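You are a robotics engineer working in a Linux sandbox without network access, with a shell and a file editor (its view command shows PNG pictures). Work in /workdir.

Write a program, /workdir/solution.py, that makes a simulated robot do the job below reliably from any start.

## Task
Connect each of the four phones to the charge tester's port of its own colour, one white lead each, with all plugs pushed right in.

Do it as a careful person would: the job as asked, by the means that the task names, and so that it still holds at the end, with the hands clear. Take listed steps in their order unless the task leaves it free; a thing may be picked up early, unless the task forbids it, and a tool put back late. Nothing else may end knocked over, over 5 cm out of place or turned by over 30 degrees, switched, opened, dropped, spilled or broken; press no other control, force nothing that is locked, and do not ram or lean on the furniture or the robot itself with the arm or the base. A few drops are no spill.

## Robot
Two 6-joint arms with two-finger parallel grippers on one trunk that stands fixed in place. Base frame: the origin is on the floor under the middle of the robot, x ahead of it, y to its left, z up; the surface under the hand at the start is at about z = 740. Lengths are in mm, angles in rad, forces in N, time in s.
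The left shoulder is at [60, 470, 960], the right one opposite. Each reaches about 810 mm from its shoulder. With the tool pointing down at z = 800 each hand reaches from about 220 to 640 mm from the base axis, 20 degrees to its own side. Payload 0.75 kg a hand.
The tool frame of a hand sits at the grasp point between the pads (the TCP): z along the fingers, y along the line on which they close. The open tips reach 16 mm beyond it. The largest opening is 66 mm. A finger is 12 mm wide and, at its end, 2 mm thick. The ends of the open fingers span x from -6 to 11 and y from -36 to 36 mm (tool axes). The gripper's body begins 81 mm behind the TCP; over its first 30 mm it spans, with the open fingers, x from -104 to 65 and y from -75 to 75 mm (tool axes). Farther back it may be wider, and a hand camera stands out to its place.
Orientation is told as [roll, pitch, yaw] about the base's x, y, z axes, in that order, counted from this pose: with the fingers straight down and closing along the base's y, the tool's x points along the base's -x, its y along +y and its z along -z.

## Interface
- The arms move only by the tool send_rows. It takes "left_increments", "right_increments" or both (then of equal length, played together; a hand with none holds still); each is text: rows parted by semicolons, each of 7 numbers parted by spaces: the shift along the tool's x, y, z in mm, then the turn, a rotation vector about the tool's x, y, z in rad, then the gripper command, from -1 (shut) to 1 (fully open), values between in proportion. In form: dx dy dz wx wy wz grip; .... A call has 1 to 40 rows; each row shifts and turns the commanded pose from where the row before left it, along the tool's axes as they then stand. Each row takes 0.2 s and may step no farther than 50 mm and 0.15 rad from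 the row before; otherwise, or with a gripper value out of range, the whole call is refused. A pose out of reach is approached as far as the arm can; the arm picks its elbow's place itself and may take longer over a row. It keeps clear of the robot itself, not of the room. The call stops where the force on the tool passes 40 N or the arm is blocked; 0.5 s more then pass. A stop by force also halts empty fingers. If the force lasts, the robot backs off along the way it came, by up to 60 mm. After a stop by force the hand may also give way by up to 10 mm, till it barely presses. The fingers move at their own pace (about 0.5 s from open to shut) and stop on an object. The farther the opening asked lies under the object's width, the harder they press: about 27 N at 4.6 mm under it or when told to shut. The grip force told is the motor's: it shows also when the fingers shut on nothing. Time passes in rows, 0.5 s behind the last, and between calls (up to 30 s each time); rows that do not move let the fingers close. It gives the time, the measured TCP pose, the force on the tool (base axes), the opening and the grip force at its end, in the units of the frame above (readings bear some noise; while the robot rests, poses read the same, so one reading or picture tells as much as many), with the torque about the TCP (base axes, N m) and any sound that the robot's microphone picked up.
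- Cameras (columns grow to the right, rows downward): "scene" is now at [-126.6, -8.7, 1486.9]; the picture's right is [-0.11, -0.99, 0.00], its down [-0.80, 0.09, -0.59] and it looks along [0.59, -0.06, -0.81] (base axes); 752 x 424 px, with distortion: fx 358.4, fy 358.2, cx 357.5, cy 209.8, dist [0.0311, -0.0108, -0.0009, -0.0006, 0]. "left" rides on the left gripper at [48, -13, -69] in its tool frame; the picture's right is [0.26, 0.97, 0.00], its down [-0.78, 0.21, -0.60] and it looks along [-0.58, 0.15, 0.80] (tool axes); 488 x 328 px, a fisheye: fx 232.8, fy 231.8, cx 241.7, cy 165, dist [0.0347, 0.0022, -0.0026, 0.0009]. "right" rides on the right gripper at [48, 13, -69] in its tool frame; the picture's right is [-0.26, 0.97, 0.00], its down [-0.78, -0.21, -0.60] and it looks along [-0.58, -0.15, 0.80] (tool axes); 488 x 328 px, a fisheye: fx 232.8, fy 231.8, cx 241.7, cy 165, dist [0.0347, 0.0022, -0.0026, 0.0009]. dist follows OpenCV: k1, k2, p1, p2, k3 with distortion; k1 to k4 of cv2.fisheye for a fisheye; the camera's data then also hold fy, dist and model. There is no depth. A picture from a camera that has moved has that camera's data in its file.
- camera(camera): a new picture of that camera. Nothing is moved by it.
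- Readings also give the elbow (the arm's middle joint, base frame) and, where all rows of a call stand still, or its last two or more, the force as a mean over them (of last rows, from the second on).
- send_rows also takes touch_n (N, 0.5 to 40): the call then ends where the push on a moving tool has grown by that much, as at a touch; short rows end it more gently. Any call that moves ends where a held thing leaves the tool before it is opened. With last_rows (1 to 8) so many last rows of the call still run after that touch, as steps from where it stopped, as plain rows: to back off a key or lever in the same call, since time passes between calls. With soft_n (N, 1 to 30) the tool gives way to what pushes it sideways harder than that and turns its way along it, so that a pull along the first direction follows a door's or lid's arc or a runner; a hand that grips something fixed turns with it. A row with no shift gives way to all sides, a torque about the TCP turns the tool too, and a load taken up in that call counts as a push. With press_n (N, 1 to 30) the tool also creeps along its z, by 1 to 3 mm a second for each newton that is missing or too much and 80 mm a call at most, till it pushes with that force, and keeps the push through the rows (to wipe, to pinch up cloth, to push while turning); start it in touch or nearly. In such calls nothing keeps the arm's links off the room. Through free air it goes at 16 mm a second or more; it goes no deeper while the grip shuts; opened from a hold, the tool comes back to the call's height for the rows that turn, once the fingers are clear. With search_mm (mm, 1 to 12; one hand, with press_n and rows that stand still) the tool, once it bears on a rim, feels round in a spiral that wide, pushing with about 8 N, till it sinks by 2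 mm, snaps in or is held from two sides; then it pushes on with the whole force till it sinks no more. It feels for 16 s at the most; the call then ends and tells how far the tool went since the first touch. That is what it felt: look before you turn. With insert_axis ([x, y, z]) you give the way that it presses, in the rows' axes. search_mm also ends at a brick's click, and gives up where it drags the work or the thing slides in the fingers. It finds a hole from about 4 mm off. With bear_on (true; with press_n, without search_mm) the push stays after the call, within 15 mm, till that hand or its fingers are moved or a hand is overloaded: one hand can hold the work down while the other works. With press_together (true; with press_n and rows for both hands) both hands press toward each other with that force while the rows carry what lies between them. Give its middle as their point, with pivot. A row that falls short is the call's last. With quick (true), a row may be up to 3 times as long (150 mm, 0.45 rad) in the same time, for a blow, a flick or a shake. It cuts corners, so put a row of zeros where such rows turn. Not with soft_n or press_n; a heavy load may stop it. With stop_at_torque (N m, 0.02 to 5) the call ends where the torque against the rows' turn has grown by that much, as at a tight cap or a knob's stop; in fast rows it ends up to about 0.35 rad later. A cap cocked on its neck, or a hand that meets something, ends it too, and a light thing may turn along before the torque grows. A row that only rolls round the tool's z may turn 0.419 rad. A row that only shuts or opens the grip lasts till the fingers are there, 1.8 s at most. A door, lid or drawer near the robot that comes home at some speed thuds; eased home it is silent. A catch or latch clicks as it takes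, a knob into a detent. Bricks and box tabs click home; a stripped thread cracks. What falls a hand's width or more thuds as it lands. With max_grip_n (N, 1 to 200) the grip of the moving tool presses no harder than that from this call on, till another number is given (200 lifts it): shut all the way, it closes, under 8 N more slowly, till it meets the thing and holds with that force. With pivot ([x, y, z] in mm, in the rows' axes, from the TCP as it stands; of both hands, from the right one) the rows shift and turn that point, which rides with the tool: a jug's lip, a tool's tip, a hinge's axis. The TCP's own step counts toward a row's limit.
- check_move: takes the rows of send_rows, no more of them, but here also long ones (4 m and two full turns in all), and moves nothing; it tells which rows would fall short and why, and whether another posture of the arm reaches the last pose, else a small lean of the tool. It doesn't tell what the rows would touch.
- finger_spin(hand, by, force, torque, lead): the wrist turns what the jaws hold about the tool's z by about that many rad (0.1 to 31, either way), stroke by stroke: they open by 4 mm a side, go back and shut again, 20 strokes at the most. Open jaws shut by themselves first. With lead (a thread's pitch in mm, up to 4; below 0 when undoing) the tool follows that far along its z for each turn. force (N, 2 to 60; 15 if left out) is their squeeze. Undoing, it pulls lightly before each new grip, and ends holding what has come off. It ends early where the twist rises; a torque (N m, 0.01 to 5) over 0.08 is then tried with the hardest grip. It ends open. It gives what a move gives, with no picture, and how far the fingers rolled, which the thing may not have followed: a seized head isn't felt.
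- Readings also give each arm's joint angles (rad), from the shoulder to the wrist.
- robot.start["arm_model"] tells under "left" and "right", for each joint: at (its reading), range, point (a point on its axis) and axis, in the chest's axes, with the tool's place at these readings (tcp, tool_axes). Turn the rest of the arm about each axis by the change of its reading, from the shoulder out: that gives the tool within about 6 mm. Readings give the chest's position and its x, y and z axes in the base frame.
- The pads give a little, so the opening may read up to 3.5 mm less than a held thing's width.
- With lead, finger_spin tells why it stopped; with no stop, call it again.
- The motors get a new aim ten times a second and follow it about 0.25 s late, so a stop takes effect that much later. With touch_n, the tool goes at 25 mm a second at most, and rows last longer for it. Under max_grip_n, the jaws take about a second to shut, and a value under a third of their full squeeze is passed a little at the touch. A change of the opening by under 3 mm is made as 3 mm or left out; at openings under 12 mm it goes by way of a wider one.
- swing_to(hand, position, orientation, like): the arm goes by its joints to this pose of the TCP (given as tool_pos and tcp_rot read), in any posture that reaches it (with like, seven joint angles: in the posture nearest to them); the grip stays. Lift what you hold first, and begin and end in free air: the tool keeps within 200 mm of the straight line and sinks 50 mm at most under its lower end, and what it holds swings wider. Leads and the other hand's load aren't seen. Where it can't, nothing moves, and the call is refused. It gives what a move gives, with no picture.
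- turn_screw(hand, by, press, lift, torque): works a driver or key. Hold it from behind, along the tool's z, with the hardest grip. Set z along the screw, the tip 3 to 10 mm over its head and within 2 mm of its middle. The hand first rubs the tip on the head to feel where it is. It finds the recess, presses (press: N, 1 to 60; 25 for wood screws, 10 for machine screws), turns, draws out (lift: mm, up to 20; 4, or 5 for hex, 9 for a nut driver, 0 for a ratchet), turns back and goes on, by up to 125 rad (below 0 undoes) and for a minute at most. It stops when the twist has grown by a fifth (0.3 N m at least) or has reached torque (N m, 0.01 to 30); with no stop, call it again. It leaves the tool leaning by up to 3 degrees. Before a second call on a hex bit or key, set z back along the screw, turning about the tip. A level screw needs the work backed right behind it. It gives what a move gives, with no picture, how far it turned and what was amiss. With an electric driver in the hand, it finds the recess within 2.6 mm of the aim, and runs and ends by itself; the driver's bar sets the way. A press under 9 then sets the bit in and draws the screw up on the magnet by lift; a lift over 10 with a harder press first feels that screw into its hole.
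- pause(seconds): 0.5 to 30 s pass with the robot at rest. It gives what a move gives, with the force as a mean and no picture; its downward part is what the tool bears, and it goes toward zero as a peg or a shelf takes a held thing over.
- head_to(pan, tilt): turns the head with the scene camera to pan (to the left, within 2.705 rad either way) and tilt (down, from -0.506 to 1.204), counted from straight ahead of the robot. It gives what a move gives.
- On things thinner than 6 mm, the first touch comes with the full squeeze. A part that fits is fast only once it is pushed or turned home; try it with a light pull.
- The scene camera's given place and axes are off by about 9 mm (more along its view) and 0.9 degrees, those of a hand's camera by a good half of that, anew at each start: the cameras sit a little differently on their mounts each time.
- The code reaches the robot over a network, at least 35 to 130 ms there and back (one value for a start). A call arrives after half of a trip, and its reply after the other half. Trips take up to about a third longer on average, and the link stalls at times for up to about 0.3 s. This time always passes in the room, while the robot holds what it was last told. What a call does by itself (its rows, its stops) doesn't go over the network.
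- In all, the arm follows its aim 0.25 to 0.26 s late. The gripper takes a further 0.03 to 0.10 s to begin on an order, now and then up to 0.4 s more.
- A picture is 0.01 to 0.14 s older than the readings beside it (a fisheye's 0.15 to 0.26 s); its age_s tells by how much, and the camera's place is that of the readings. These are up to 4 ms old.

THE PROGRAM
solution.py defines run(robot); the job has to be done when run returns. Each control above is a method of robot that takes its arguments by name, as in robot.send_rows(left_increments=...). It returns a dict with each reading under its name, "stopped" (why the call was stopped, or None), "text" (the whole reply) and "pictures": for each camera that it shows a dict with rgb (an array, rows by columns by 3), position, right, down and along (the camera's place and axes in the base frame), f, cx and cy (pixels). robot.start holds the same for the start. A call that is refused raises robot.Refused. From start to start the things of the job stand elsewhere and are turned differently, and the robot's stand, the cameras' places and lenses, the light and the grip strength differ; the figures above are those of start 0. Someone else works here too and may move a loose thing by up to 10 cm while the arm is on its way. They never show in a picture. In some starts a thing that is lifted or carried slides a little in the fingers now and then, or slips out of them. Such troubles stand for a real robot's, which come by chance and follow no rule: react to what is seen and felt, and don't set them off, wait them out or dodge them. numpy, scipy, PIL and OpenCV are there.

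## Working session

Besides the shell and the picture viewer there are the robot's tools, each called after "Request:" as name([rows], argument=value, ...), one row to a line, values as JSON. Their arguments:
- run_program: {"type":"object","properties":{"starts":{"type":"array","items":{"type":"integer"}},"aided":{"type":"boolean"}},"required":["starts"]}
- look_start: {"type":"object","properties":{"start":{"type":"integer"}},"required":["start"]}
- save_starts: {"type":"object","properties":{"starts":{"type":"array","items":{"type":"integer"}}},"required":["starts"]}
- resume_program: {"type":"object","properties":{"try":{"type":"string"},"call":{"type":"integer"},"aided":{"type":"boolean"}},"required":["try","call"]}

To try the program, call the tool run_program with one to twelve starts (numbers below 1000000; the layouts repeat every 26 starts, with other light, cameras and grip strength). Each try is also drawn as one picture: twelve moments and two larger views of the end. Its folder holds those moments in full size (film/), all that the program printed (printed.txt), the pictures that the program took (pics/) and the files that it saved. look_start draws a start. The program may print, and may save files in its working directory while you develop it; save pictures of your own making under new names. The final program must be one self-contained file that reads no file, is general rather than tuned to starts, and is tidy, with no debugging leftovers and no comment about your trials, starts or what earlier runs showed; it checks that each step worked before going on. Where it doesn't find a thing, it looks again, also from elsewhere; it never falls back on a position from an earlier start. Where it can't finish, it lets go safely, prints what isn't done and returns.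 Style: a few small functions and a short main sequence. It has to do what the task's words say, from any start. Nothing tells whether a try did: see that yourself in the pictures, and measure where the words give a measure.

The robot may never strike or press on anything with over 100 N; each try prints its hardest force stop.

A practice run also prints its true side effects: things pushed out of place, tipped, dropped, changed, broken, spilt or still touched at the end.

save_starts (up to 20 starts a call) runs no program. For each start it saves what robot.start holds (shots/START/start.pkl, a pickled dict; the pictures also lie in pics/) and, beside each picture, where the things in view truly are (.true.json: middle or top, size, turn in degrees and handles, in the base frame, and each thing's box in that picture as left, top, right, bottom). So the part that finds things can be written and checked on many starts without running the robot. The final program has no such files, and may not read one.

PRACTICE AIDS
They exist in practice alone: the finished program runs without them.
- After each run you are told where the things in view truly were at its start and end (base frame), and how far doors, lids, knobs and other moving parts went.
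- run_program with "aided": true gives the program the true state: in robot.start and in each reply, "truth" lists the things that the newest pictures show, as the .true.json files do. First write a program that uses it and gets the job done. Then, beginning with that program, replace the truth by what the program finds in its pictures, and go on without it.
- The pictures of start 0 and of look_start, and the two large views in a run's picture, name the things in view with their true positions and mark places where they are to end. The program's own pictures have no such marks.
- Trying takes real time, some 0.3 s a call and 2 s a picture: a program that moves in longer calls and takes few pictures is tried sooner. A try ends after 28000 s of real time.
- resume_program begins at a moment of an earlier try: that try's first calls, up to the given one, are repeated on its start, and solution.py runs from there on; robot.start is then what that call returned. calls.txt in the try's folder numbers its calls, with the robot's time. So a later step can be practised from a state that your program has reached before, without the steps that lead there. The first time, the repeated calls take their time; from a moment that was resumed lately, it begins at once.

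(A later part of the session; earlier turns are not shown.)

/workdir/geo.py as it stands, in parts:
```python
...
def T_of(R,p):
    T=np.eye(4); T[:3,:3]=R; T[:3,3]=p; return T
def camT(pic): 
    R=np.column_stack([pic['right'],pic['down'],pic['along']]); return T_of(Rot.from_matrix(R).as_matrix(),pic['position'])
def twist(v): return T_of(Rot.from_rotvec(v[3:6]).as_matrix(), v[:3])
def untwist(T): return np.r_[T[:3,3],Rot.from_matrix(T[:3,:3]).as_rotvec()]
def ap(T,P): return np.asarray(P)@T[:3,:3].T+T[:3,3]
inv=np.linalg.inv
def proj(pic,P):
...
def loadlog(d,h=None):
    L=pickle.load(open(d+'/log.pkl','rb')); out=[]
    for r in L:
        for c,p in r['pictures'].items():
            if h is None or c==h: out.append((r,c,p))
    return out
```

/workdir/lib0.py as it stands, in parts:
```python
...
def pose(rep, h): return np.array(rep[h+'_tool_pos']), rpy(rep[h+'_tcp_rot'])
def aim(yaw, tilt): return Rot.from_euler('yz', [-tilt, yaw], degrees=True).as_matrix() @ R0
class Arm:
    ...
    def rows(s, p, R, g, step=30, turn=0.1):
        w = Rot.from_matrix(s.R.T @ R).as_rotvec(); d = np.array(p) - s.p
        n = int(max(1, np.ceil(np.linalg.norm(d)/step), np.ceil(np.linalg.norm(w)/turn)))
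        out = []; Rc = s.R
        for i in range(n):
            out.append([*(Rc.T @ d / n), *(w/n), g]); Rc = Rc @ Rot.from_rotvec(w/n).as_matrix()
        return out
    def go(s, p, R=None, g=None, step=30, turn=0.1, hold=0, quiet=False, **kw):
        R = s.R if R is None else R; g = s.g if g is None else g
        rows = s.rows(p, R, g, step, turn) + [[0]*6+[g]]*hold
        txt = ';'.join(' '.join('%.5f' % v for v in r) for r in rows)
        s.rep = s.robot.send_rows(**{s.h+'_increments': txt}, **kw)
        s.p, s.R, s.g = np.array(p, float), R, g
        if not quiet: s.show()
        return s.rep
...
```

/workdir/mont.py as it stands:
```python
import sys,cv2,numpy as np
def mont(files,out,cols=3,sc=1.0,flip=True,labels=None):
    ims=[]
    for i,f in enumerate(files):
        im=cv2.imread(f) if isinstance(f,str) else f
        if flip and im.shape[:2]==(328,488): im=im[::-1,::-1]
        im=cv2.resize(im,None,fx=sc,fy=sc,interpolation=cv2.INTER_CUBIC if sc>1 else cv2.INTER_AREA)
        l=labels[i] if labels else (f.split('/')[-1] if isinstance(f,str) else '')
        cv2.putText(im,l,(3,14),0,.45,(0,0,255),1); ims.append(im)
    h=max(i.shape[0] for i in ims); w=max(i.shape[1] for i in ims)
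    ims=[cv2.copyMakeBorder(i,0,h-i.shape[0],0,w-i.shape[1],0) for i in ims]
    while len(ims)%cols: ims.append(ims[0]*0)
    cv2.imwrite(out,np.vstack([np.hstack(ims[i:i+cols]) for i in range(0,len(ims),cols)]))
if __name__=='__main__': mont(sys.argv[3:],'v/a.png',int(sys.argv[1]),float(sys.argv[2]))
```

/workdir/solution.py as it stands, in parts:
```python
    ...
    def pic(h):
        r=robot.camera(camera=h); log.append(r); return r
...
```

View /workdir/v/a.png

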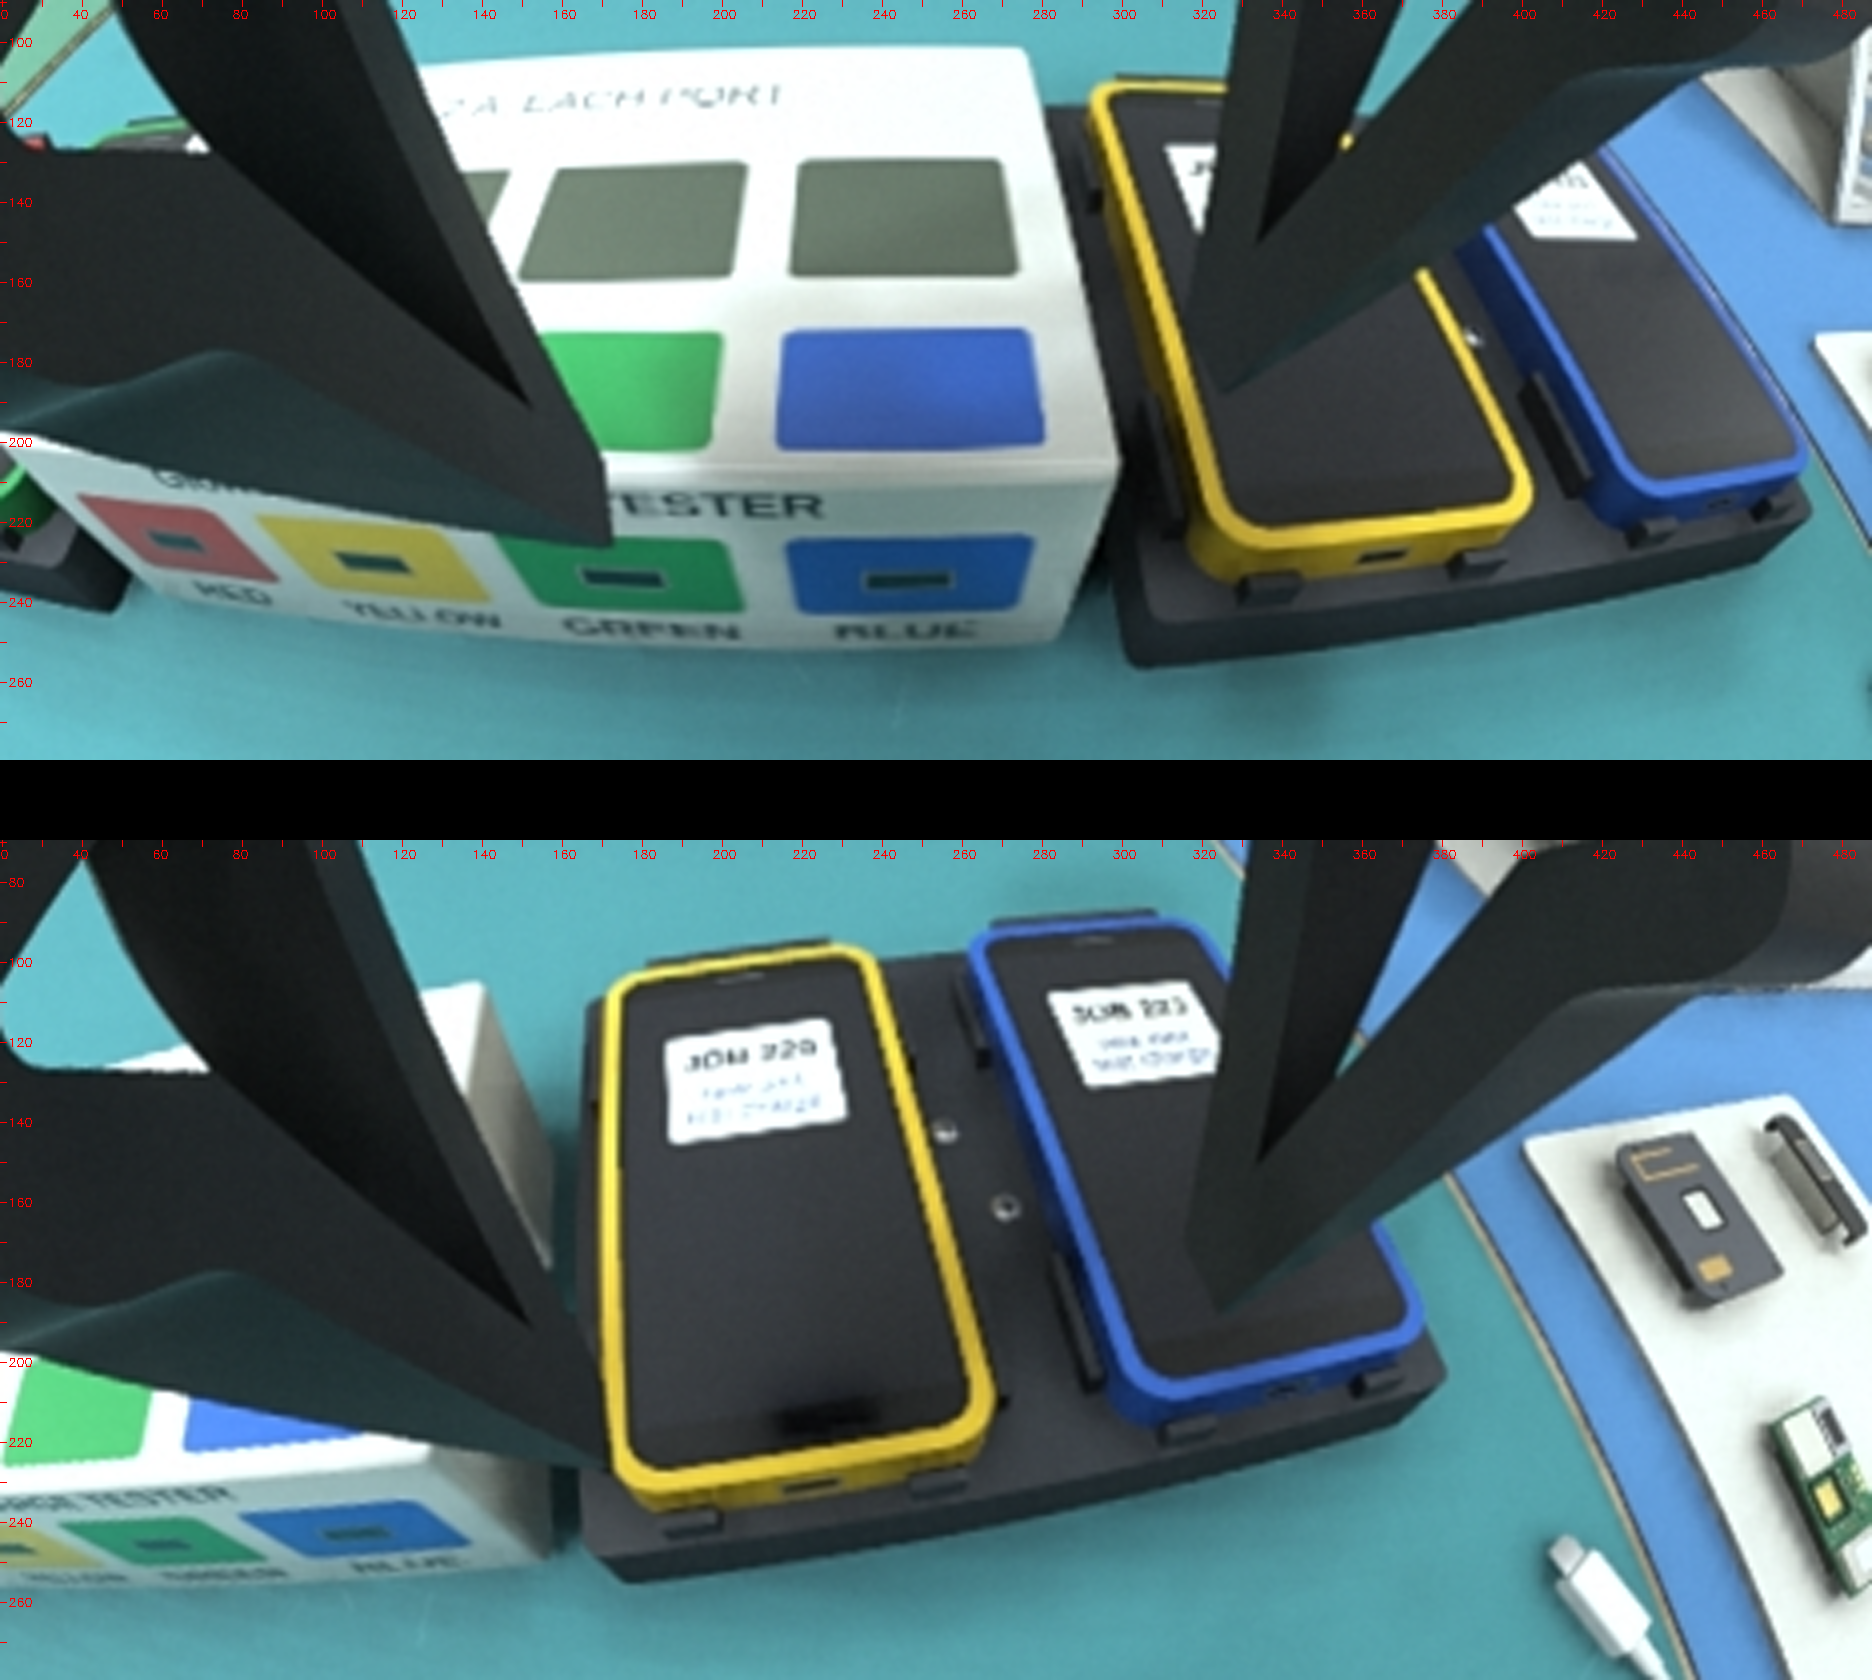

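```bash
cd /workdir; cat > fx.py <<'E'
from geo import *
PAL=dict(red=(200,50,45),green=(40,150,70),blue=(35,80,190),yellow=(210,185,50),face=(170,180,178),top=(235,238,235),dark=(40,42,46),mat=(75,155,160),lcd=(105,120,105))
D0=dict(tx=0,sp=46,pw=36,ph=28,pz=32,H=62,W=200,L=95,qx0=5,qx1=22,qw=36,dx0=32,dx1=58,dw=36,rim=3.5,cx=-8,cw=184,cL=150,hw=13,hh=5.5,hz=32,sw=9.5,sh=4.5,sz=29,dy=0)
def seg(a,b,cin,cout,inward,face,step=4,tag=''):
    a,b=np.array(a,float),np.array(b,float); n=max(2,int(np.linalg.norm(b-a)/step)) if step>0 else -step
    P=a+(b-a)*((np.arange(n)+.5)/n)[:,None]
    e=np.array(PAL[cin],float)-PAL[cout]
    t=(b-a)/np.linalg.norm(b-a)
    return np.c_[P,np.tile(np.r_[t,inward,face,e/np.linalg.norm(e)],(n,1))]
def rect(c,u,v,hu,hv,cin,cout,face,r=3,n=(8,5)):
    c,u,v=map(lambda x:np.array(x,float),(c,u,v)); o=[]
    for s in (-1,1):
        o.append(seg(c+s*hv*v-(hu-r)*u,c+s*hv*v+(hu-r)*u,cin,cout,-s*v,face,-n[0]))
        o.append(seg(c+s*hu*u-(hv-r)*v,c+s*hu*u+(hv-r)*v,cin,cout,-s*u,face,-n[1]))
    return o
X,Y,Z=np.eye(3)
def model(d):
    E=[]
    for k,c in enumerate(('red','yellow','green','blue')):
        y=(1.5-k)*d['sp']+d['dy']
        E+=rect([d['tx'],y,d['pz']],Y,Z,d['pw']/2,d['ph']/2,c,'face',-X,4)
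        E+=rect([d['tx'],y,d['hz']],Y,Z,d['hw']/2,d['hh']/2,'dark',c,-X,1,(5,3))
        E+=rect([(d['qx0']+d['qx1'])/2,y,d['H']],Y,X,d['qw']/2,(d['qx1']-d['qx0'])/2,c,'top',Z)
        E+=rect([(d['dx0']+d['dx1'])/2,y,d['H']],Y,X,d['dw']/2,(d['dx1']-d['dx0'])/2,'lcd','top',Z)
    E.append(seg([d['tx'],-90,0],[d['tx'],90,0],'face','mat',Z,-X,-20))
    E.append(seg([d['L'],-90,d['H']],[d['L'],90,d['H']],'top','mat',-X,Z,-20))
    for c,y in zip(('red','green','yellow','blue'),(245,153,-153,-245)):
        E+=rect([68,y,36],Y,X,34-d['rim'],68-d['rim'],'dark',c,Z,8,(10,16))
        E+=rect([0,y,d['sz']],Y,Z,d['sw']/2,d['sh']/2,'dark',c,-X,1,(4,2))
        E.append(seg([0,y-13,22],[0,y+13,22],c,'dark',Z,-X,-6))
        for s in (-1,1): E.append(seg([12,y+s*34,36],[124,y+s*34,36],c,'dark',-s*Y,-s*Y,-16))
    for y in (199,-199):
        E.append(seg([d['cx'],y-85,0],[d['cx'],y+85,0],'dark','mat',Z,-X,-24))
    return np.vstack(E)
def sample(img,uv):
    return cv2.remap(img,uv[...,0].astype(np.float32),uv[...,1].astype(np.float32),cv2.INTER_LINEAR,borderMode=cv2.BORDER_REPLICATE)
def normals(pic,Tcw,E):
    P=ap(Tcw,E[:,:3]); R=Tcw[:3,:3]; uv=proj(pic,P)
    t=proj(pic,P+E[:,3:6]@R.T*.1)-uv; n=np.c_[-t[:,1],t[:,0]]; n/=np.linalg.norm(n,axis=1)[:,None]+1e-12
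    i=proj(pic,P+E[:,6:9]@R.T*.1)-uv; n*=np.sign((n*i).sum(1))[:,None]
    vis=-((E[:,9:12]@R.T)*P).sum(1)/np.linalg.norm(P,axis=1)
    ok=(vis>0.12)&(uv>4).all(1)&(uv[:,0]<pic['rgb'].shape[1]-5)&(uv[:,1]<pic['rgb'].shape[0]-5)&(P[:,2]>20)
    return uv,n,ok
def search(img,uv,n,col,reach):
    s=np.arange(-reach-1,reach+1.01,.5)
    pr=sample(img,uv[:,None]+s[None,:,None]*n[:,None])
    g=(pr[:,4:]-pr[:,:-4])/2; s=s[2:-2]
    a=(g*col[:,None]).sum(2); sc=a*(a>0.7*np.linalg.norm(g,axis=2))
    k=np.argmax(sc*np.exp(-.5*(s/reach)**2),1).clip(1,len(s)-2); i=np.arange(len(k))
    l,m,r=a[i,k-1],a[i,k],a[i,k+1]
    off=s[k]+.5*np.clip(.5*(l-r)/np.minimum(l-2*m+r,-1e-6),-1,1)
    return off,sc[i,k]*(np.abs(off)<reach-.6)
def coarse(pic,img,T,E,rng=8):
    best=[]
    g=cv2.GaussianBlur(img,(0,0),2.)
    Es=E[::3]
    for rz in np.radians(np.arange(-6,6.1,2)):
        Tr=T@twist([0,0,0,0,0,rz]); uv,n,ok=normals(pic,inv(Tr),Es); P=ap(inv(Tr),Es[ok,:3]); n=n[ok]; col=Es[ok,12:15]
        w=np.radians([(a,b,0) for a in np.arange(-rng,rng+.1,.6) for b in np.arange(-rng,rng+.1,.6)])
        Q=np.einsum('kij,ni->knj',Rot.from_rotvec(w).as_matrix(),P); uv=proj(pic,Q)
        d=sample(g,uv+2*n)-sample(g,uv-2*n); a=(d*col).sum(2); sc=(np.minimum(a,50)*(a>.75*np.linalg.norm(d,axis=2))).sum(1)
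        k=sc.argmax(); best.append((sc[k],Tr@twist(np.r_[0,0,0,w[k]])))
    return max(best,key=lambda b:b[0])[1]
def refine(pic,img,T,E,T0=None,sig=(8,8,8,.06,.06,.06),reaches=(8,6,4,3,2,2)):
    T0=T if T0 is None else T0; W=np.diag(1/np.array(sig)**2)
    for reach in reaches:
        uv,n,ok=normals(pic,inv(T),E); idx=np.where(ok)[0]
        off,sc=search(img,uv[idx],n[idx],E[idx,12:15],reach); g=sc>6; idx=idx[g]; tgt=uv[idx]+off[g,None]*n[idx]; nn=n[idx]
        for it in range(4):
            P=ap(inv(T),E[idx,:3]); u=proj(pic,P); r=((tgt-u)*nn).sum(1)
            J=np.stack([((proj(pic,ap(inv(twist(e*1e-4)),P))-u)*nn).sum(1)/1e-4 for e in np.eye(6)],1)
            w=1/(1+(r/(reach/5))**2)**2/(reach/3)**2
            H=J.T@(J*w[:,None])+W; T=T@twist(np.linalg.solve(H,J.T@(w*r)-W@untwist(inv(T0)@T)))
    return T,idx,tgt,nn,r,H
def draw(pic,T,E,idx=None,r=None,s=2):
    im=cv2.resize(pic['rgb'][...,::-1],None,fx=s,fy=s,interpolation=cv2.INTER_CUBIC)
    uv,n,ok=normals(pic,inv(T),E); good=np.zeros(len(E),bool)
    if idx is not None: good[idx[np.abs(r)<.7]]=True
    for u,g in zip(uv[ok],good[ok]): cv2.circle(im,tuple(int(x) for x in ((u+.5)*s-.5)*16),16,(255,0,255) if g else (0,140,255),-1,cv2.LINE_AA,4)
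    return np.ascontiguousarray(im[::-1,::-1]) if pic['model']=='fisheye' else im
E
cat > t1.py <<'E'
from fx import *
from mont import mont
from scipy.optimize import least_squares
L=loadlog('runs/005_start0')[:10]+loadlog('runs/004_start0')[1:]
F=T_of(np.eye(3),[478,-25,740]); d=dict(D0); keys=[k for k in d if k not in('W','cw','cL')]
imgs=[p['rgb'].astype(np.float32) for r,c,p in L]
E=model(d)
Ts=[coarse(p,im,inv(F)@camT(p),E) for (r,c,p),im in zip(L,imgs)]
for rnd,reaches in enumerate([(8,6,6),(8,6,6),(6,4),(6,4),(4,3),(4,3),(3,2),(3,2),(2,2)]):
    E=model(d); res=[refine(p,im,T,E,reaches=reaches) for (r,c,p),im,T in zip(L,imgs,Ts)]
    Ts=[x[0] for x in res]
    for it in range(3):
        E=model(d); dE=[(model({**d,k:d[k]+1e-3})[:,:3]-E[:,:3]) for k in keys]
        n=len(keys); H=np.eye(n+6*len(L))*1e-2; b=np.zeros(len(H))
        for i,((r_,c,p),x) in enumerate(zip(L,res)):
            _,idx,tgt,nn,_,_=x; Ti=inv(Ts[i]); P=ap(Ti,E[idx,:3]); u=proj(p,P); r=((tgt-u)*nn).sum(1)
            J=np.zeros((len(r),len(H)))
            for j,e in enumerate(np.eye(6)): J[:,n+6*i+j]=((proj(p,ap(inv(twist(e*1e-4)),P))-u)*nn).sum(1)/1e-4
            for j in range(n): J[:,j]=((proj(p,ap(Ti,E[idx,:3]+dE[j][idx]))-u)*nn).sum(1)/1e-3
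            w=1/(1+(r/(reaches[-1]/4))**2); H+=J.T@(J*w[:,None]); b+=J.T@(w*r)
        s=np.linalg.solve(H,b)
        for j,k in enumerate(keys): d[k]+=s[j]
        Ts=[T@twist(s[n+6*i:n+6*i+6]) for i,T in enumerate(Ts)]
print({k:round(float(v),2) for k,v in d.items()})
E=model(d); ims=[]
for (r_,c,p),im,T in zip(L,imgs,Ts):
    T,idx,tgt,nn,r,H=refine(p,im,T,E,reaches=(2,2)); Tr=camT(p); Tw=F@T
    print(c,Tr[:3,3],'dp',Tw[:3,3]-Tr[:3,3],'dr',np.degrees(Rot.from_matrix(Tw[:3,:3]@Tr[:3,:3].T).as_rotvec()),len(r),np.median(abs(r)).round(2))
    ims.append(draw(p,T,E,idx,r,1.3))
mont([ims[i] for i in (0,1,2,4,6,8,9,10,15)],'v/a.png',3)
pickle.dump((d,Ts),open('dims.pkl','wb'))
E
time python3 t1.py
```

```text
{'tx': 0.09, 'sp': 45.98, 'pw': 37.32, 'ph': 27.22, 'pz': 32.15, 'H': 62.22, 'W': 200.0, 'L': 109.03, 'qx0': 4.59, 'qx1': 26.11, 'qw': 36.87, 'dx0': 37.75, 'dx1': 67.72, 'dw': 36.61, 'rim': 3.74, 'cx': -5.38, 'cw': 184.0, 'cL': 150.0, 'hw': 12.98, 'hh': 5.29, 'hz': 31.98, 'sw': 9.37, 'sh': 8.39, 'sz': 31.34, 'dy': 0.0}
right [352.2 -10.1 973.6] dp [ 3.56 -6.01  1.6 ] dr [-1.35  0.89  3.28] 477 0.14
right [407.9 -84.2 904.9] dp [ 3.43 -5.24  1.39] dr [-1.75  0.98  3.19] 455 0.17
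right [362.4 -23.3 836.8] dp [ 5.16 -5.87  1.23] dr [-3.06 -0.13  2.04] 457 0.22
right [375.4 -25.8 809.1] dp [ 4.03 -5.1   0.86] dr [-3.04  0.22  1.89] 151 0.1
right [ 374.3 -125.4  800.3] dp [ 4.27 -5.33 -0.84] dr [-2.8  -0.8   2.64] 152 0.13
right [ 372.8 -210.3  818.9] dp [ 4.66 -5.94  0.53] dr [-2.92  0.08  2.69] 120 0.13
right [ 419.7 -176.1  922.4] dp [ 2.96 -5.02  1.61] dr [-1.11  1.2   3.49] 374 0.16
right [ 373.7 -268.7  816.1] dp [ 4.84 -6.14  0.16] dr [-2.98 -0.22  2.59] 136 0.13
right [ 384.7 -159.8  817.1] dp [ 4.17 -6.9   0.73] dr [-3.01  0.58  2.73] 157 0.12
right [ 280.  -262.2  863.4] dp [ 6.31 -6.43 -0.88] dr [-2.78 -0.79  2.5 ] 232 0.26
left [302.3 206.6 932.1] dp [ 4.95  7.42 -7.46] dr [ 5.05 -1.06 -7.18] 389 0.16
right [324.9 -11.  881.1] dp [ 4.43 -6.07  1.11] dr [-2.88  0.23  2.29] 529 0.13
right [362.7 -30.2 841.5] dp [ 4.61 -5.65  0.96] dr [-2.89  0.3   2.29] 394 0.12
right [378.3 -31.1 824.5] dp [ 3.92 -5.47  0.84] dr [-2.91  0.26  2.3 ] 316 0.14
right [ 361.  -164.4  827.1] dp [ 5.02 -6.04  0.63] dr [-2.86  0.18  2.49] 179 0.13
right [ 382.6 -164.5  830.9] dp [ 4.64 -5.92  0.67] dr [-2.98  0.26  2.41] 232 0.11
right [ 279.2 -262.6  862.5] dp [ 6.14 -6.52 -0.19] dr [-2.84 -0.66  2.58] 240 0.2
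right [ 281.4 -259.3  821.3] dp [ 18.13 -21.43  -4.41] dr [-4.21 -2.5   1.3 ] 67 0.35
real	0m10.806s
user	0m13.319s
sys	0m0.720s
```

View /workdir/v/a.png

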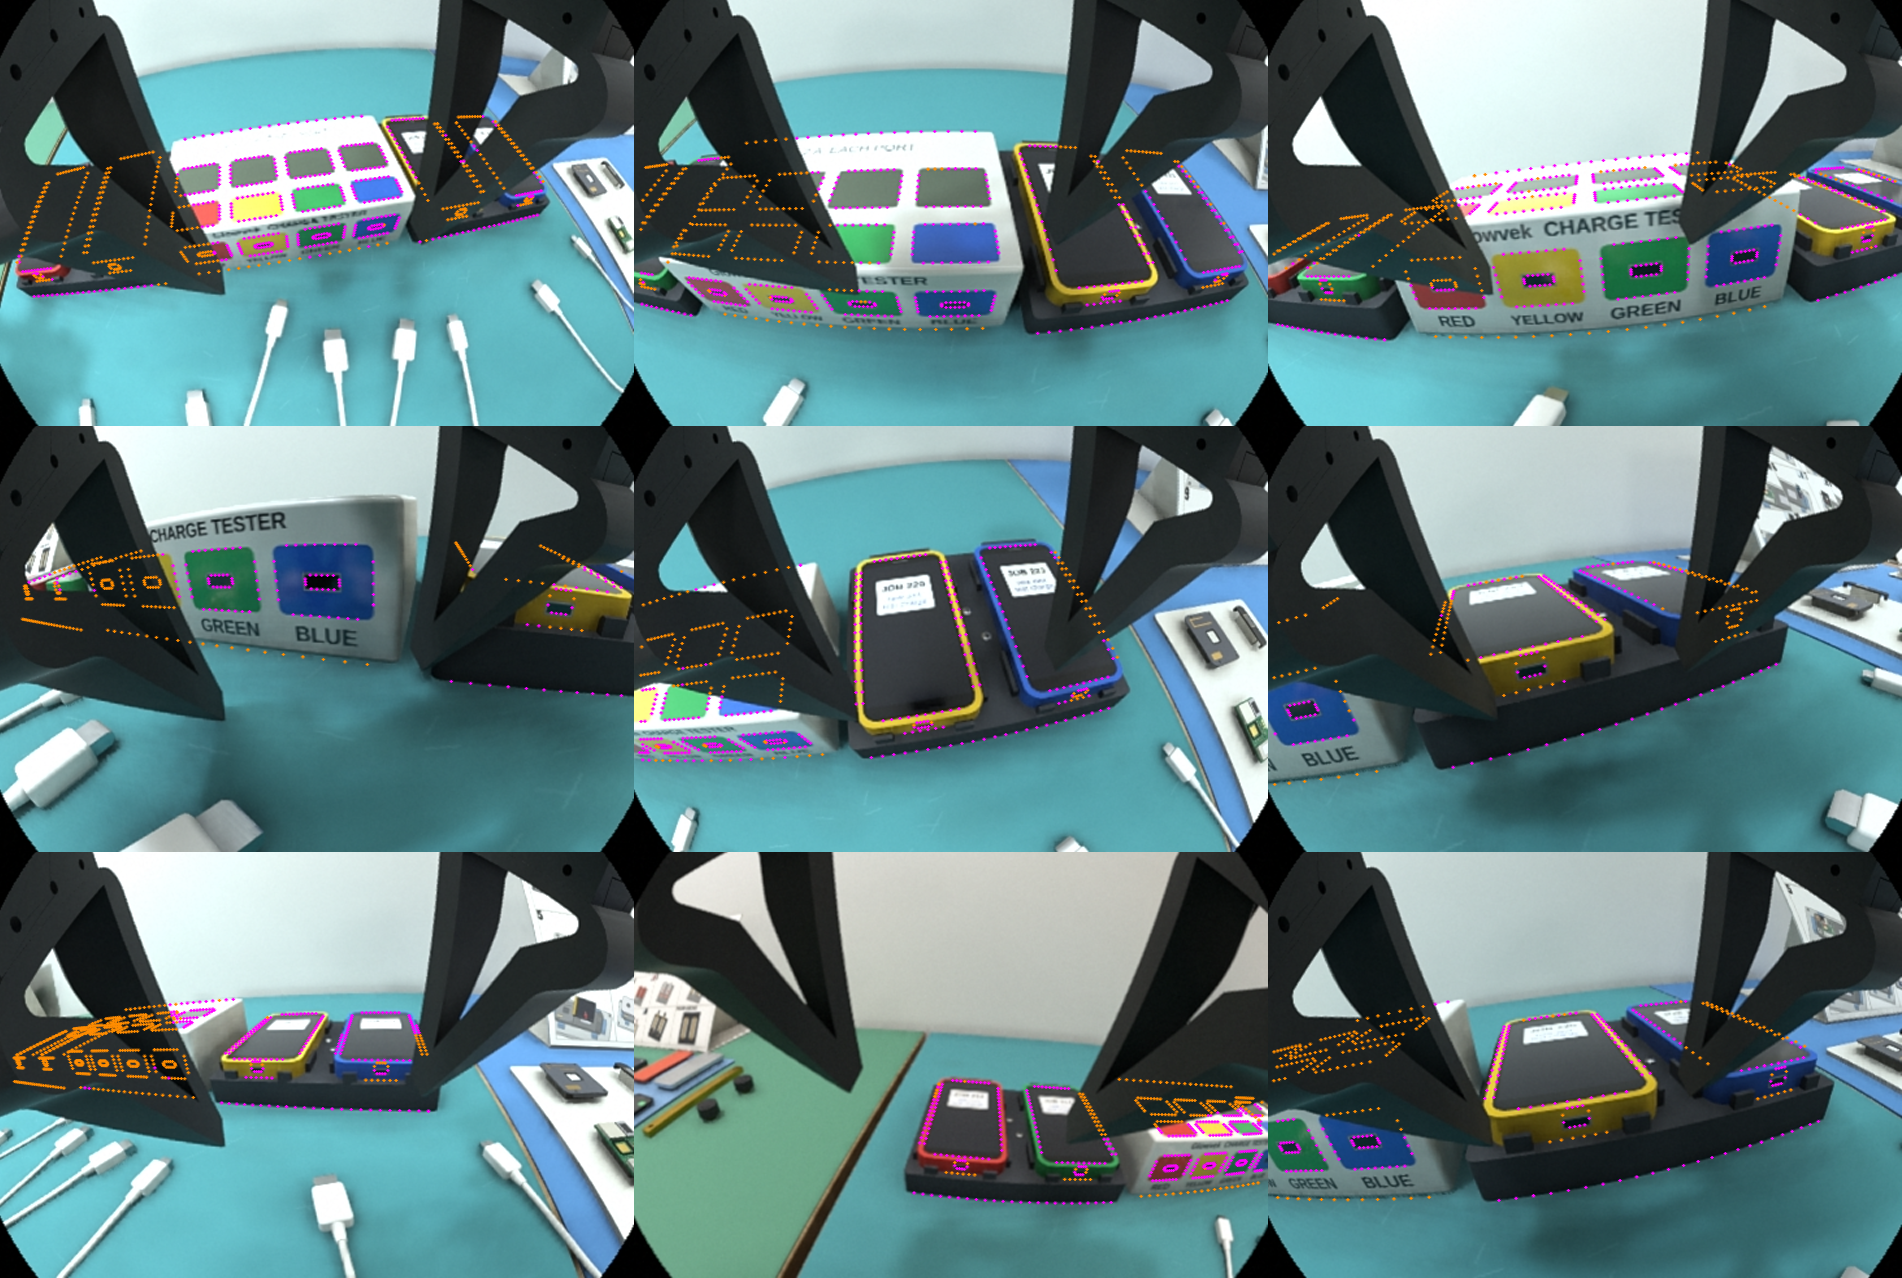

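```bash
cd /workdir; cat > kin.py <<'E'
class Kin:
    def __init__(s, start, h):
        m=start['arm_model'][h]; k=[0,1,3,4,5,6]
        c=np.array(start['chest position']); c=np.array([0,0,960.])
        s.q0=np.array(m['at'])[k]; s.pt=np.array(m['point'])[k]+c; s.ax=np.array(m['axis'])[k]; s.ax/=np.linalg.norm(s.ax,axis=1)[:,None]
        s.T0=np.eye(4); s.T0[:3,:3]=Rot.from_matrix(np.array(m['tool_axes']).T).as_matrix(); s.T0[:3,3]=m['tcp']+c
    def fk(s,q,jac=False):
        T=np.eye(4); A=[];P=[]
        for a,p,d in zip(s.ax,s.pt,q-s.q0):
            A.append(T[:3,:3]@a); P.append(T[:3,:3]@p+T[:3,3])
            M=np.eye(4); M[:3,:3]=Rot.from_rotvec(a*d).as_matrix(); M[:3,3]=p-M[:3,:3]@p; T=T@M
        T=T@s.T0
        if not jac: return T
        A=np.array(A); return T,np.vstack([np.cross(A,T[:3,3]-np.array(P)).T,A.T])
    def ik(s,p,R,q):
        q=np.array(q,float)
        for i in range(30):
            T,J=s.fk(q,True); e=np.r_[p-T[:3,3],Rot.from_matrix(R@T[:3,:3].T).as_rotvec()]
            d=np.linalg.solve(J,e); q+=d*min(1,.3/max(abs(d).max(),1e-9))
            if abs(d).max()<1e-7: break
        return q
def joints(rep,h): return np.array(rep[h+'_joint angles'])[[0,1,3,4,5,6]]
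E
cat > solution.py <<'E'
exec(open('/workdir/lib0.py').read()); exec(open('/workdir/kin.py').read())
def run(robot):
    log=[]; rng=np.random.default_rng(1)
    A={h:Arm(robot,h) for h in('left','right')}
    A['left'].go([330,330,900], aim(0,25)); A['right'].go([330,-330,900], aim(0,25))
    for h,sg in (('right',-1),('left',1)):
        a=A[h]; K=Kin(robot.start,h)
        def rec(pic):
            r=robot.camera(camera=h) if pic else a.rep
            r=dict(r); r['cmd']=(h,a.p.copy(),a.R.copy()); log.append(r)
        for y,nn in ((30,1),(200,0)):
            a.go([400,sg*y,880], aim(0,25),g=0.4); a.go([420,sg*y,820],hold=2); rec(1)
            q0=K.ik(a.p,a.R,joints(a.rep,h))
            for i in range(3): a.go(a.p,quiet=True); rec(0)
            for j in range(6):
                for d in ((4,8,12,16,20,30,24,18,12,6,0,-10,-30,-20,-10,0) if nn else (30,-30,0)):
                    q=q0.copy(); q[j]+=d*1e-3; T=K.fk(q); a.go(T[:3,3],T[:3,:3],quiet=True,hold=1); rec(nn and abs(d)==30 or (not nn and d==0))
        for i in range(12):
            a.go([rng.uniform(340,420),sg*rng.uniform(20,280),rng.uniform(830,900)],aim(rng.uniform(-25,25),rng.uniform(5,35)),hold=2,quiet=True); rec(1)
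        a.go([330,sg*330,900], aim(0,25))
    pickle.dump(log,open('log.pkl','wb')); pickle.dump(robot.start,open('start.pkl','wb'))
E
```

```text
(no output)
```

Request:
run_program(starts=[0,4])

```text
start 0: the program ran to its end; ended at 306 s after 340 calls; force stops 0; side effects: none; picture: runs/006_start0/film.png
truly, at the start (base frame, mm): charging lead middle [255.0, 112.0, 742.0]; small plug middle [352.0, 166.0, 744.0], turned -88.0 degrees; large plug middle [357.0, 66.0, 744.0], turned -88.0 degrees; charging lead middle [312.0, -8.0, 743.0]; small plug middle [423.0, -2.0, 744.0], turned -114.0 degrees; large plug middle [384.0, -94.0, 744.0], turned -113.0 degrees; charging lead middle [284.0, -80.0, 742.0]; small plug middle [377.0, -140.0, 744.0], turned -96.0 degrees; large plug middle [389.0, -41.0, 744.0], turned -96.0 degrees; charging lead middle [303.0, -331.0, 742.0]; small plug middle [413.0, -343.0, 744.0], turned -69.0 degrees; large plug middle [379.0, -249.0, 744.0], turned -69.0 degrees; yellow phone middle [546.0, -178.0, 769.0], turned -90.0 degrees; blue phone middle [546.0, -270.0, 769.0], turned -90.0 degrees; coin motor middle [326.0, -417.0, 753.0], turned -90.0 degrees; phone main board middle [408.0, -435.0, 753.0], turned -90.0 degrees
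truly, at the end (base frame, mm): charging lead middle [255.0, 112.0, 742.0]; small plug middle [352.0, 166.0, 744.0], turned -88.0 degrees; large plug middle [357.0, 66.0, 744.0], turned -88.0 degrees; charging lead middle [312.0, -8.0, 743.0]; small plug middle [423.0, -2.0, 744.0], turned -114.0 degrees; large plug middle [384.0, -94.0, 744.0], turned -113.0 degrees; charging lead middle [284.0, -80.0, 742.0]; small plug middle [377.0, -140.0, 744.0], turned -96.0 degrees; large plug middle [389.0, -41.0, 744.0], turned -96.0 degrees; charging lead middle [303.0, -331.0, 742.0]; small plug middle [413.0, -343.0, 744.0], turned -69.0 degrees; large plug middle [379.0, -249.0, 744.0], turned -69.0 degrees; coin motor middle [326.0, -417.0, 753.0], turned -90.0 degrees; grilled earpiece middle [326.0, -459.0, 753.0], turned -90.0 degrees; phone main board middle [408.0, -435.0, 753.0], turned -90.0 degrees; headphone module middle [326.0, -501.0, 753.0], turned -90.0 degrees
left t 2.6 cmd [330. 330. 900.] err [-1.1 -2.5 -2.3] rot [-0.1   0.71  0.07] F [3.8, -3.3, -0.7] w 66.0 None
right t 4.3 cmd [ 330. -330.  900.] err [-0.4  1.9 -0.8] rot [-0.1   0.71 -0.16] F [3.4, 2.6, -1.6] w 66.0 None
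right t 7.1 cmd [400. -30. 880.] err [-0.2 -1.5  4.4] rot [ 0.05 -0.61 -0.15] F [-3.0, -6.2, -0.4] w 46.0 None
right t 8.7 cmd [420. -30. 820.] err [-1.6  0.3  3.1] rot [-0.26 -0.21  0.11] F [-3.9, -6.0, 1.3] w 46.0 None
right t 106.6 cmd [ 400. -200.  880.] err [-0.6  1.  -8.4] rot [-1.09  0.48 -0.27] F [3.0, 5.2, -2.1] w 46.0 None
right t 108.2 cmd [ 420. -200.  820.] err [-1.1 -1.1  6.4] rot [-0.1  -0.32 -0.16] F [-3.2, -3.0, 2.6] w 46.0 None
right t 155.6 cmd [ 330. -330.  900.] err [ 0.6  1.6 -1.4] rot [0.   0.31 0.  ] F [4.4, 2.8, -1.4] w 46.0 None
left t 158.4 cmd [400.  30. 880.] err [-0.1  3.1  4.3] rot [-0.57 -0.5   0.13] F [-3.8, 6.5, -0.6] w 46.0 None
left t 159.9 cmd [420.  30. 820.] err [-1.6  0.6  4.3] rot [-0.1  -0.1  -0.16] F [-4.4, 7.0, 1.5] w 46.0 None
left t 258.4 cmd [400. 200. 880.] err [ 0.5 -0.9 -5.5] rot [0.73 0.71 0.28] F [3.4, -5.1, -2.0] w 46.0 None
left t 260.0 cmd [420. 200. 820.] err [-1.1  0.2  6.2] rot [-0.1   0.02  0.07] F [-4.1, 3.5, 0.8] w 46.0 None
left t 305.9 cmd [330. 330. 900.] err [ 0.1 -3.  -1. ] rot [0.05 0.42 0.02] F [3.8, -3.3, -0.4] w 46.0 None

start 4: the program ran to its end; ended at 303 s after 340 calls; force stops 0; side effects: none; picture: runs/006_start4/film.png
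truly, at the start (base frame, mm): charging lead middle [282.0, 255.0, 742.0]; small plug middle [393.0, 259.0, 744.0], turned -115.0 degrees; large plug middle [352.0, 168.0, 744.0], turned -115.0 degrees; charging lead middle [270.0, 63.0, 742.0]; small plug middle [380.0, 78.0, 744.0], turned -109.0 degrees; large plug middle [349.0, -17.0, 744.0], turned -109.0 degrees; charging lead middle [338.0, -93.0, 742.0]; small plug middle [435.0, -146.0, 744.0], turned -90.0 degrees; large plug middle [440.0, -46.0, 744.0], turned -92.0 degrees; charging lead middle [247.0, -192.0, 743.0]; small plug middle [351.0, -235.0, 744.0], turned -85.0 degrees; large plug middle [342.0, -127.0, 745.0], turned -82.0 degrees; green phone middle [546.0, 128.0, 769.0], turned -90.0 degrees; red phone middle [546.0, 220.0, 769.0], turned -90.0 degrees; yellow phone middle [546.0, -178.0, 769.0], turned -90.0 degrees; blue phone middle [546.0, -270.0, 769.0], turned -90.0 degrees
truly, at the end (base frame, mm): charging lead middle [282.0, 255.0, 742.0]; small plug middle [393.0, 259.0, 744.0], turned -115.0 degrees; large plug middle [352.0, 168.0, 744.0], turned -115.0 degrees; charging lead middle [270.0, 63.0, 742.0]; small plug middle [380.0, 78.0, 744.0], turned -109.0 degrees; large plug middle [349.0, -17.0, 744.0], turned -109.0 degrees; charging lead middle [338.0, -93.0, 742.0]; small plug middle [435.0, -146.0, 744.0], turned -90.0 degrees; large plug middle [440.0, -46.0, 744.0], turned -92.0 degrees; charging lead middle [247.0, -192.0, 743.0]; small plug middle [351.0, -235.0, 744.0], turned -85.0 degrees; large plug middle [342.0, -127.0, 745.0], turned -82.0 degrees; coin motor middle [326.0, -417.0, 753.0], turned -90.0 degrees; grilled earpiece middle [326.0, -459.0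, 753.0], turned -90.0 degrees; phone main board middle [408.0, -435.0, 753.0], turned -90.0 degrees; headphone module middle [326.0, -501.0, 753.0], turned -90.0 degrees
left t 2.4 cmd [330. 330. 900.] err [ 0.  -3.5 -0.9] rot [-0.21  0.59 -0.04] F [3.4, -3.4, -1.2] w 66.0 None
right t 4.5 cmd [ 330. -330.  900.] err [-0.5  2.9 -2.1] rot [0.   0.76 0.  ] F [4.2, 3.8, -0.6] w 66.0 None
right t 7.3 cmd [400. -30. 880.] err [ 0.2 -3.3  3. ] rot [ 0.26  0.02 -0.17] F [-4.2, -6.8, -0.5] w 46.0 None
right t 8.8 cmd [420. -30. 820.] err [-2.2 -0.9  4. ] rot [-0.1   0.42  0.07] F [-4.6, -6.7, 1.0] w 46.0 None
right t 106.0 cmd [ 400. -200.  880.] err [-0.3  2.4 -7. ] rot [-0.99  0.53 -0.05] F [4.4, 4.8, -0.9] w 46.0 None
right t 107.6 cmd [ 420. -200.  820.] err [-1.6  0.1  4.6] rot [ 0.1  -0.1  -0.07] F [-3.3, -1.7, 2.2] w 46.0 None
right t 154.2 cmd [ 330. -330.  900.] err [ 0.4  2.9 -1.3] rot [-0.    0.42  0.23] F [3.7, 3.4, 0.1] w 46.0 None
left t 157.0 cmd [400.  30. 880.] err [0.8 2.5 5.1] rot [-0.26 -0.5   0.28] F [-2.9, 6.6, 0.4] w 46.0 None
left t 158.5 cmd [420.  30. 820.] err [-1.6 -0.5  5.5] rot [-0.   -0.1  -0.06] F [-4.7, 5.8, 1.5] w 46.0 None
left t 255.6 cmd [400. 200. 880.] err [-0.7 -1.  -5.4] rot [0.62 0.42 0.17] F [2.7, -4.2, -1.5] w 46.0 None
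left t 257.2 cmd [420. 200. 820.] err [-1.6 -0.1  7. ] rot [-0.47 -0.21 -0.22] F [-1.8, 1.1, 2.2] w 46.0 None
left t 302.6 cmd [330. 330. 900.] err [-0.2 -2.4 -0.5] rot [0.   0.31 0.  ] F [2.9, -2.5, -1.0] w 46.0 None
```

```bash
cd /workdir; ls runs
```

```text
002_start1
004_start0
005_start0
006_start0
006_start4
```

```bash
cd /workdir; cat > t2.py <<'E'
from geo import *
exec(open('lib0.py').read()); exec(open('kin.py').read())
np.set_printoptions(precision=1)
for d in ('runs/006_start0','runs/006_start4'):
  L=pickle.load(open(d+'/log.pkl','rb')); S=pickle.load(open(d+'/start.pkl','rb'))
  for h in ('right','left'):
    K=Kin(S,h); rows=[]
    for r in L:
        if r['cmd'][0]!=h or h+'_tool_pos' not in r: continue
        q=joints(r,h); p,R=pose(r,h); qm=K.ik(p,R,q); qc=K.ik(*r['cmd'][1:],q); T,J=K.fk(qm,True)
        J[:3]/=1000; tau=J.T@np.r_[r[h+'_force'],r[h+'_ft_torque']]
        rows.append(np.r_[qm,qc,q,tau])
    A=np.array(rows); print(d,h,len(A),'ik-vs-read mrad',(A[:,:6]-A[:,12:18]).mean(0)*1e3,(A[:,:6]-A[:,12:18]).std(0)*1e3)
    e=A[:,6:12]-A[:,:6]
    for j in range(6):
        c=np.polyfit(e[:,j],A[:,18+j],1); print('  j',j,'K %.1f off mrad %.1f res %.3f'%(c[0],-c[1]/c[0]*1e3,np.std(np.polyval(c,e[:,j])-A[:,18+j])),'range',np.percentile(e[:,j],[2,98])*1e3)
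    if d[-1]=='0' and h=='right':
        for j in range(6):
            B=A[3+16*j:3+16*j+16]; print(j,'cmd',(B[:,6+j]-A[0,6+j])*1e3); print('  got',(B[:,j]-A[0,6+j])*1e3)
        print((A[:20,:6]-A[0,6:12]).T*1e3)
print(L[0].keys())
E
python3 t2.py
```

```text
runs/006_start0 right 102 ik-vs-read mrad [-0.5 -0.1  0.3 -0.3 -0.5  0.1] [0.7 0.8 1.  1.  1.1 1.4]
  j 0 K -23.8 off mrad -2.7 res 0.377 range [-4.9  4.2]
  j 1 K -11.9 off mrad -2.0 res 0.537 range [-22.4  18.2]
  j 2 K -88.1 off mrad 5.9 res 0.948 range [-5.4  9.1]
  j 3 K -12.3 off mrad 7.3 res 0.119 range [-3.3 13.1]
  j 4 K -83.4 off mrad -3.6 res 0.510 range [-12.6   1.9]
  j 5 K -0.3 off mrad -7.7 res 0.033 range [-12.4   7.7]
0 cmd [  4.   8.  12.  16.  20.  24.  18.  12.   6.   0. -10. -20. -10.  -0.  -0.  -0.]
  got [  5.1   5.3   9.6  12.9  16.4  26.   18.9  14.    8.2   2.3 -10.  -24.2 -12.8  -4.5  -4.4  -3.2]
1 cmd [ 12.  16.  20.  24.  18.  12.   6.   0. -10. -20. -10.   0.   0.   0.   0.   0.]
  got [ 1.2  2.7 11.5 22.7 22.6 21.6 21.8 22.4 22.2  3.   2.3  2.7  2.3  2.7  2.9  2.8]
2 cmd [ 20.  24.  18.  12.   6.  -0. -10. -20. -10.   0.   0.  -0.   0.   0.  -0.  -0.]
  got [ 11.   23.2  21.4  12.1   9.1   8.9 -11.2 -28.9 -19.8  -7.3  -6.8  -7.5  -7.6  -6.   -6.   -6.5]
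3 cmd [ 18.  12.   6.  -0. -10. -20. -10.  -0.  -0.   0.  -0.   0.  -0.   0.  -0.  -0.]
  got [ 14.8  12.5  12.4  -4.   -6.7 -29.2 -15.3 -12.  -12.1 -11.1  -9.5  -9.   -4.1  -6.8  -6.6  -6.5]
4 cmd [  6.   0. -10. -20. -10.  -0.  -0.   0.   0.  -0.  -0.  -0.   0.   0.   0.  -0.]
  got [ 17.8   2.9   3.8 -17.  -16.1  -0.1  -0.1   2.1   1.5   6.3   7.4   2.3   2.6   3.2   3.7   2.8]
5 cmd [-10.  -20.  -10.    0.   -7.5  -7.5  -7.5  -7.5  -7.5  -7.5  -7.5  -7.5  -7.5  -7.5  -7.5  -7.5]
  got [ -5.  -16.3 -15.6  -0.4  -8.5  -9.4  -8.6  -9.7 -16.5  -5.8   2.4   5.    0.4   5.7   0.6   1.3]
[[  5.2   5.2   4.9   5.1   5.3   9.6  12.9  16.4  26.   18.9  14.    8.2   2.3 -10.  -24.2 -12.8  -4.5  -4.4  -3.2  -3.7]
 [ -5.3  -5.   -5.1  -4.9  -4.8  -4.   -3.9  -3.4  -2.5  -3.3  -2.6  -3.2  -1.3  -2.   -3.2  -2.1  -2.4  -2.1  -0.3   1.2]
 [  0.   -0.9  -0.7  -0.6  -1.6  -3.   -2.5  -4.3  -4.9  -3.4  -4.3  -3.6  -5.7  -4.7  -2.4  -4.1  -4.2  -4.7  -6.   -4.2]
 [ -7.2  -7.   -6.6  -6.5  -4.6  -5.6  -5.9  -4.6  -4.6  -5.3  -5.5  -5.5  -5.9  -5.8  -3.4  -4.1  -1.4  -1.4  -3.6  -4.7]
 [  8.6   9.2   8.    7.2   7.3   7.7   7.3   9.4   9.    6.3   7.3   6.8   8.5   7.7   6.2   8.8   9.5   9.8   7.8   4.8]
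 [  4.5   4.1   3.6   6.5   0.8   1.4   2.1   0.4   0.1  -1.1   0.8   0.1   1.3   0.2  -1.   -0.5  -2.8  -2.8  -1.2  -1.5]]
runs/006_start0 left 102 ik-vs-read mrad [-0.1  0.1  0.1  0.  -0.3 -0.1] [0.5 0.8 1.2 1.1 1.3 1.2]
  j 0 K -46.1 off mrad -0.9 res 0.370 range [-3.8  1.9]
  j 1 K -22.7 off mrad 1.6 res 0.557 range [-17.7  17.2]
  j 2 K -107.7 off mrad 6.8 res 0.926 range [-7.7 12.1]
  j 3 K -1.7 off mrad 25.1 res 0.119 range [-14.3   4.2]
  j 4 K -45.0 off mrad -0.6 res 0.566 range [-14.1   0.9]
  j 5 K -1.1 off mrad 4.2 res 0.024 range [-6.7 12.1]
runs/006_start4 right 102 ik-vs-read mrad [-0.4 -0.   0.2 -0.1 -0.3  0.3] [0.6 0.8 1.1 1.  1.1 1.1]
  j 0 K -14.2 off mrad -5.4 res 0.402 range [-3.2  3.9]
  j 1 K -13.3 off mrad -2.8 res 0.567 range [-21.8  13.1]
  j 2 K -174.4 off mrad 5.0 res 0.823 range [-3.6 10.7]
  j 3 K -7.5 off mrad 0.8 res 0.127 range [-12.    5.9]
  j 4 K -76.0 off mrad -4.0 res 0.564 range [-13.1   2.1]
  j 5 K -1.6 off mrad 3.9 res 0.026 range [-3.8 10.5]
runs/006_start4 left 102 ik-vs-read mrad [ 0.   0.1  0.  -0.1 -0.3  0.2] [0.6 0.7 1.2 1.1 1.2 1.5]
  j 0 K -14.6 off mrad -1.9 res 0.354 range [-4.7  3.4]
  j 1 K -21.5 off mrad -5.0 res 0.487 range [-19.4  21.7]
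  j 2 K -33.0 off mrad 0.9 res 0.850 range [-8.1  7.8]
  j 3 K -7.3 off mrad 0.7 res 0.107 range [-11.7   7.4]
  j 4 K -69.0 off mrad -0.9 res 0.446 range [-10.3   5.9]
  j 5 K 0.0 off mrad -217.5 res 0.029 range [-7.9 13.2]
dict_keys(['stopped', 'text', 'taken', 'pictures', 'cmd'])
```

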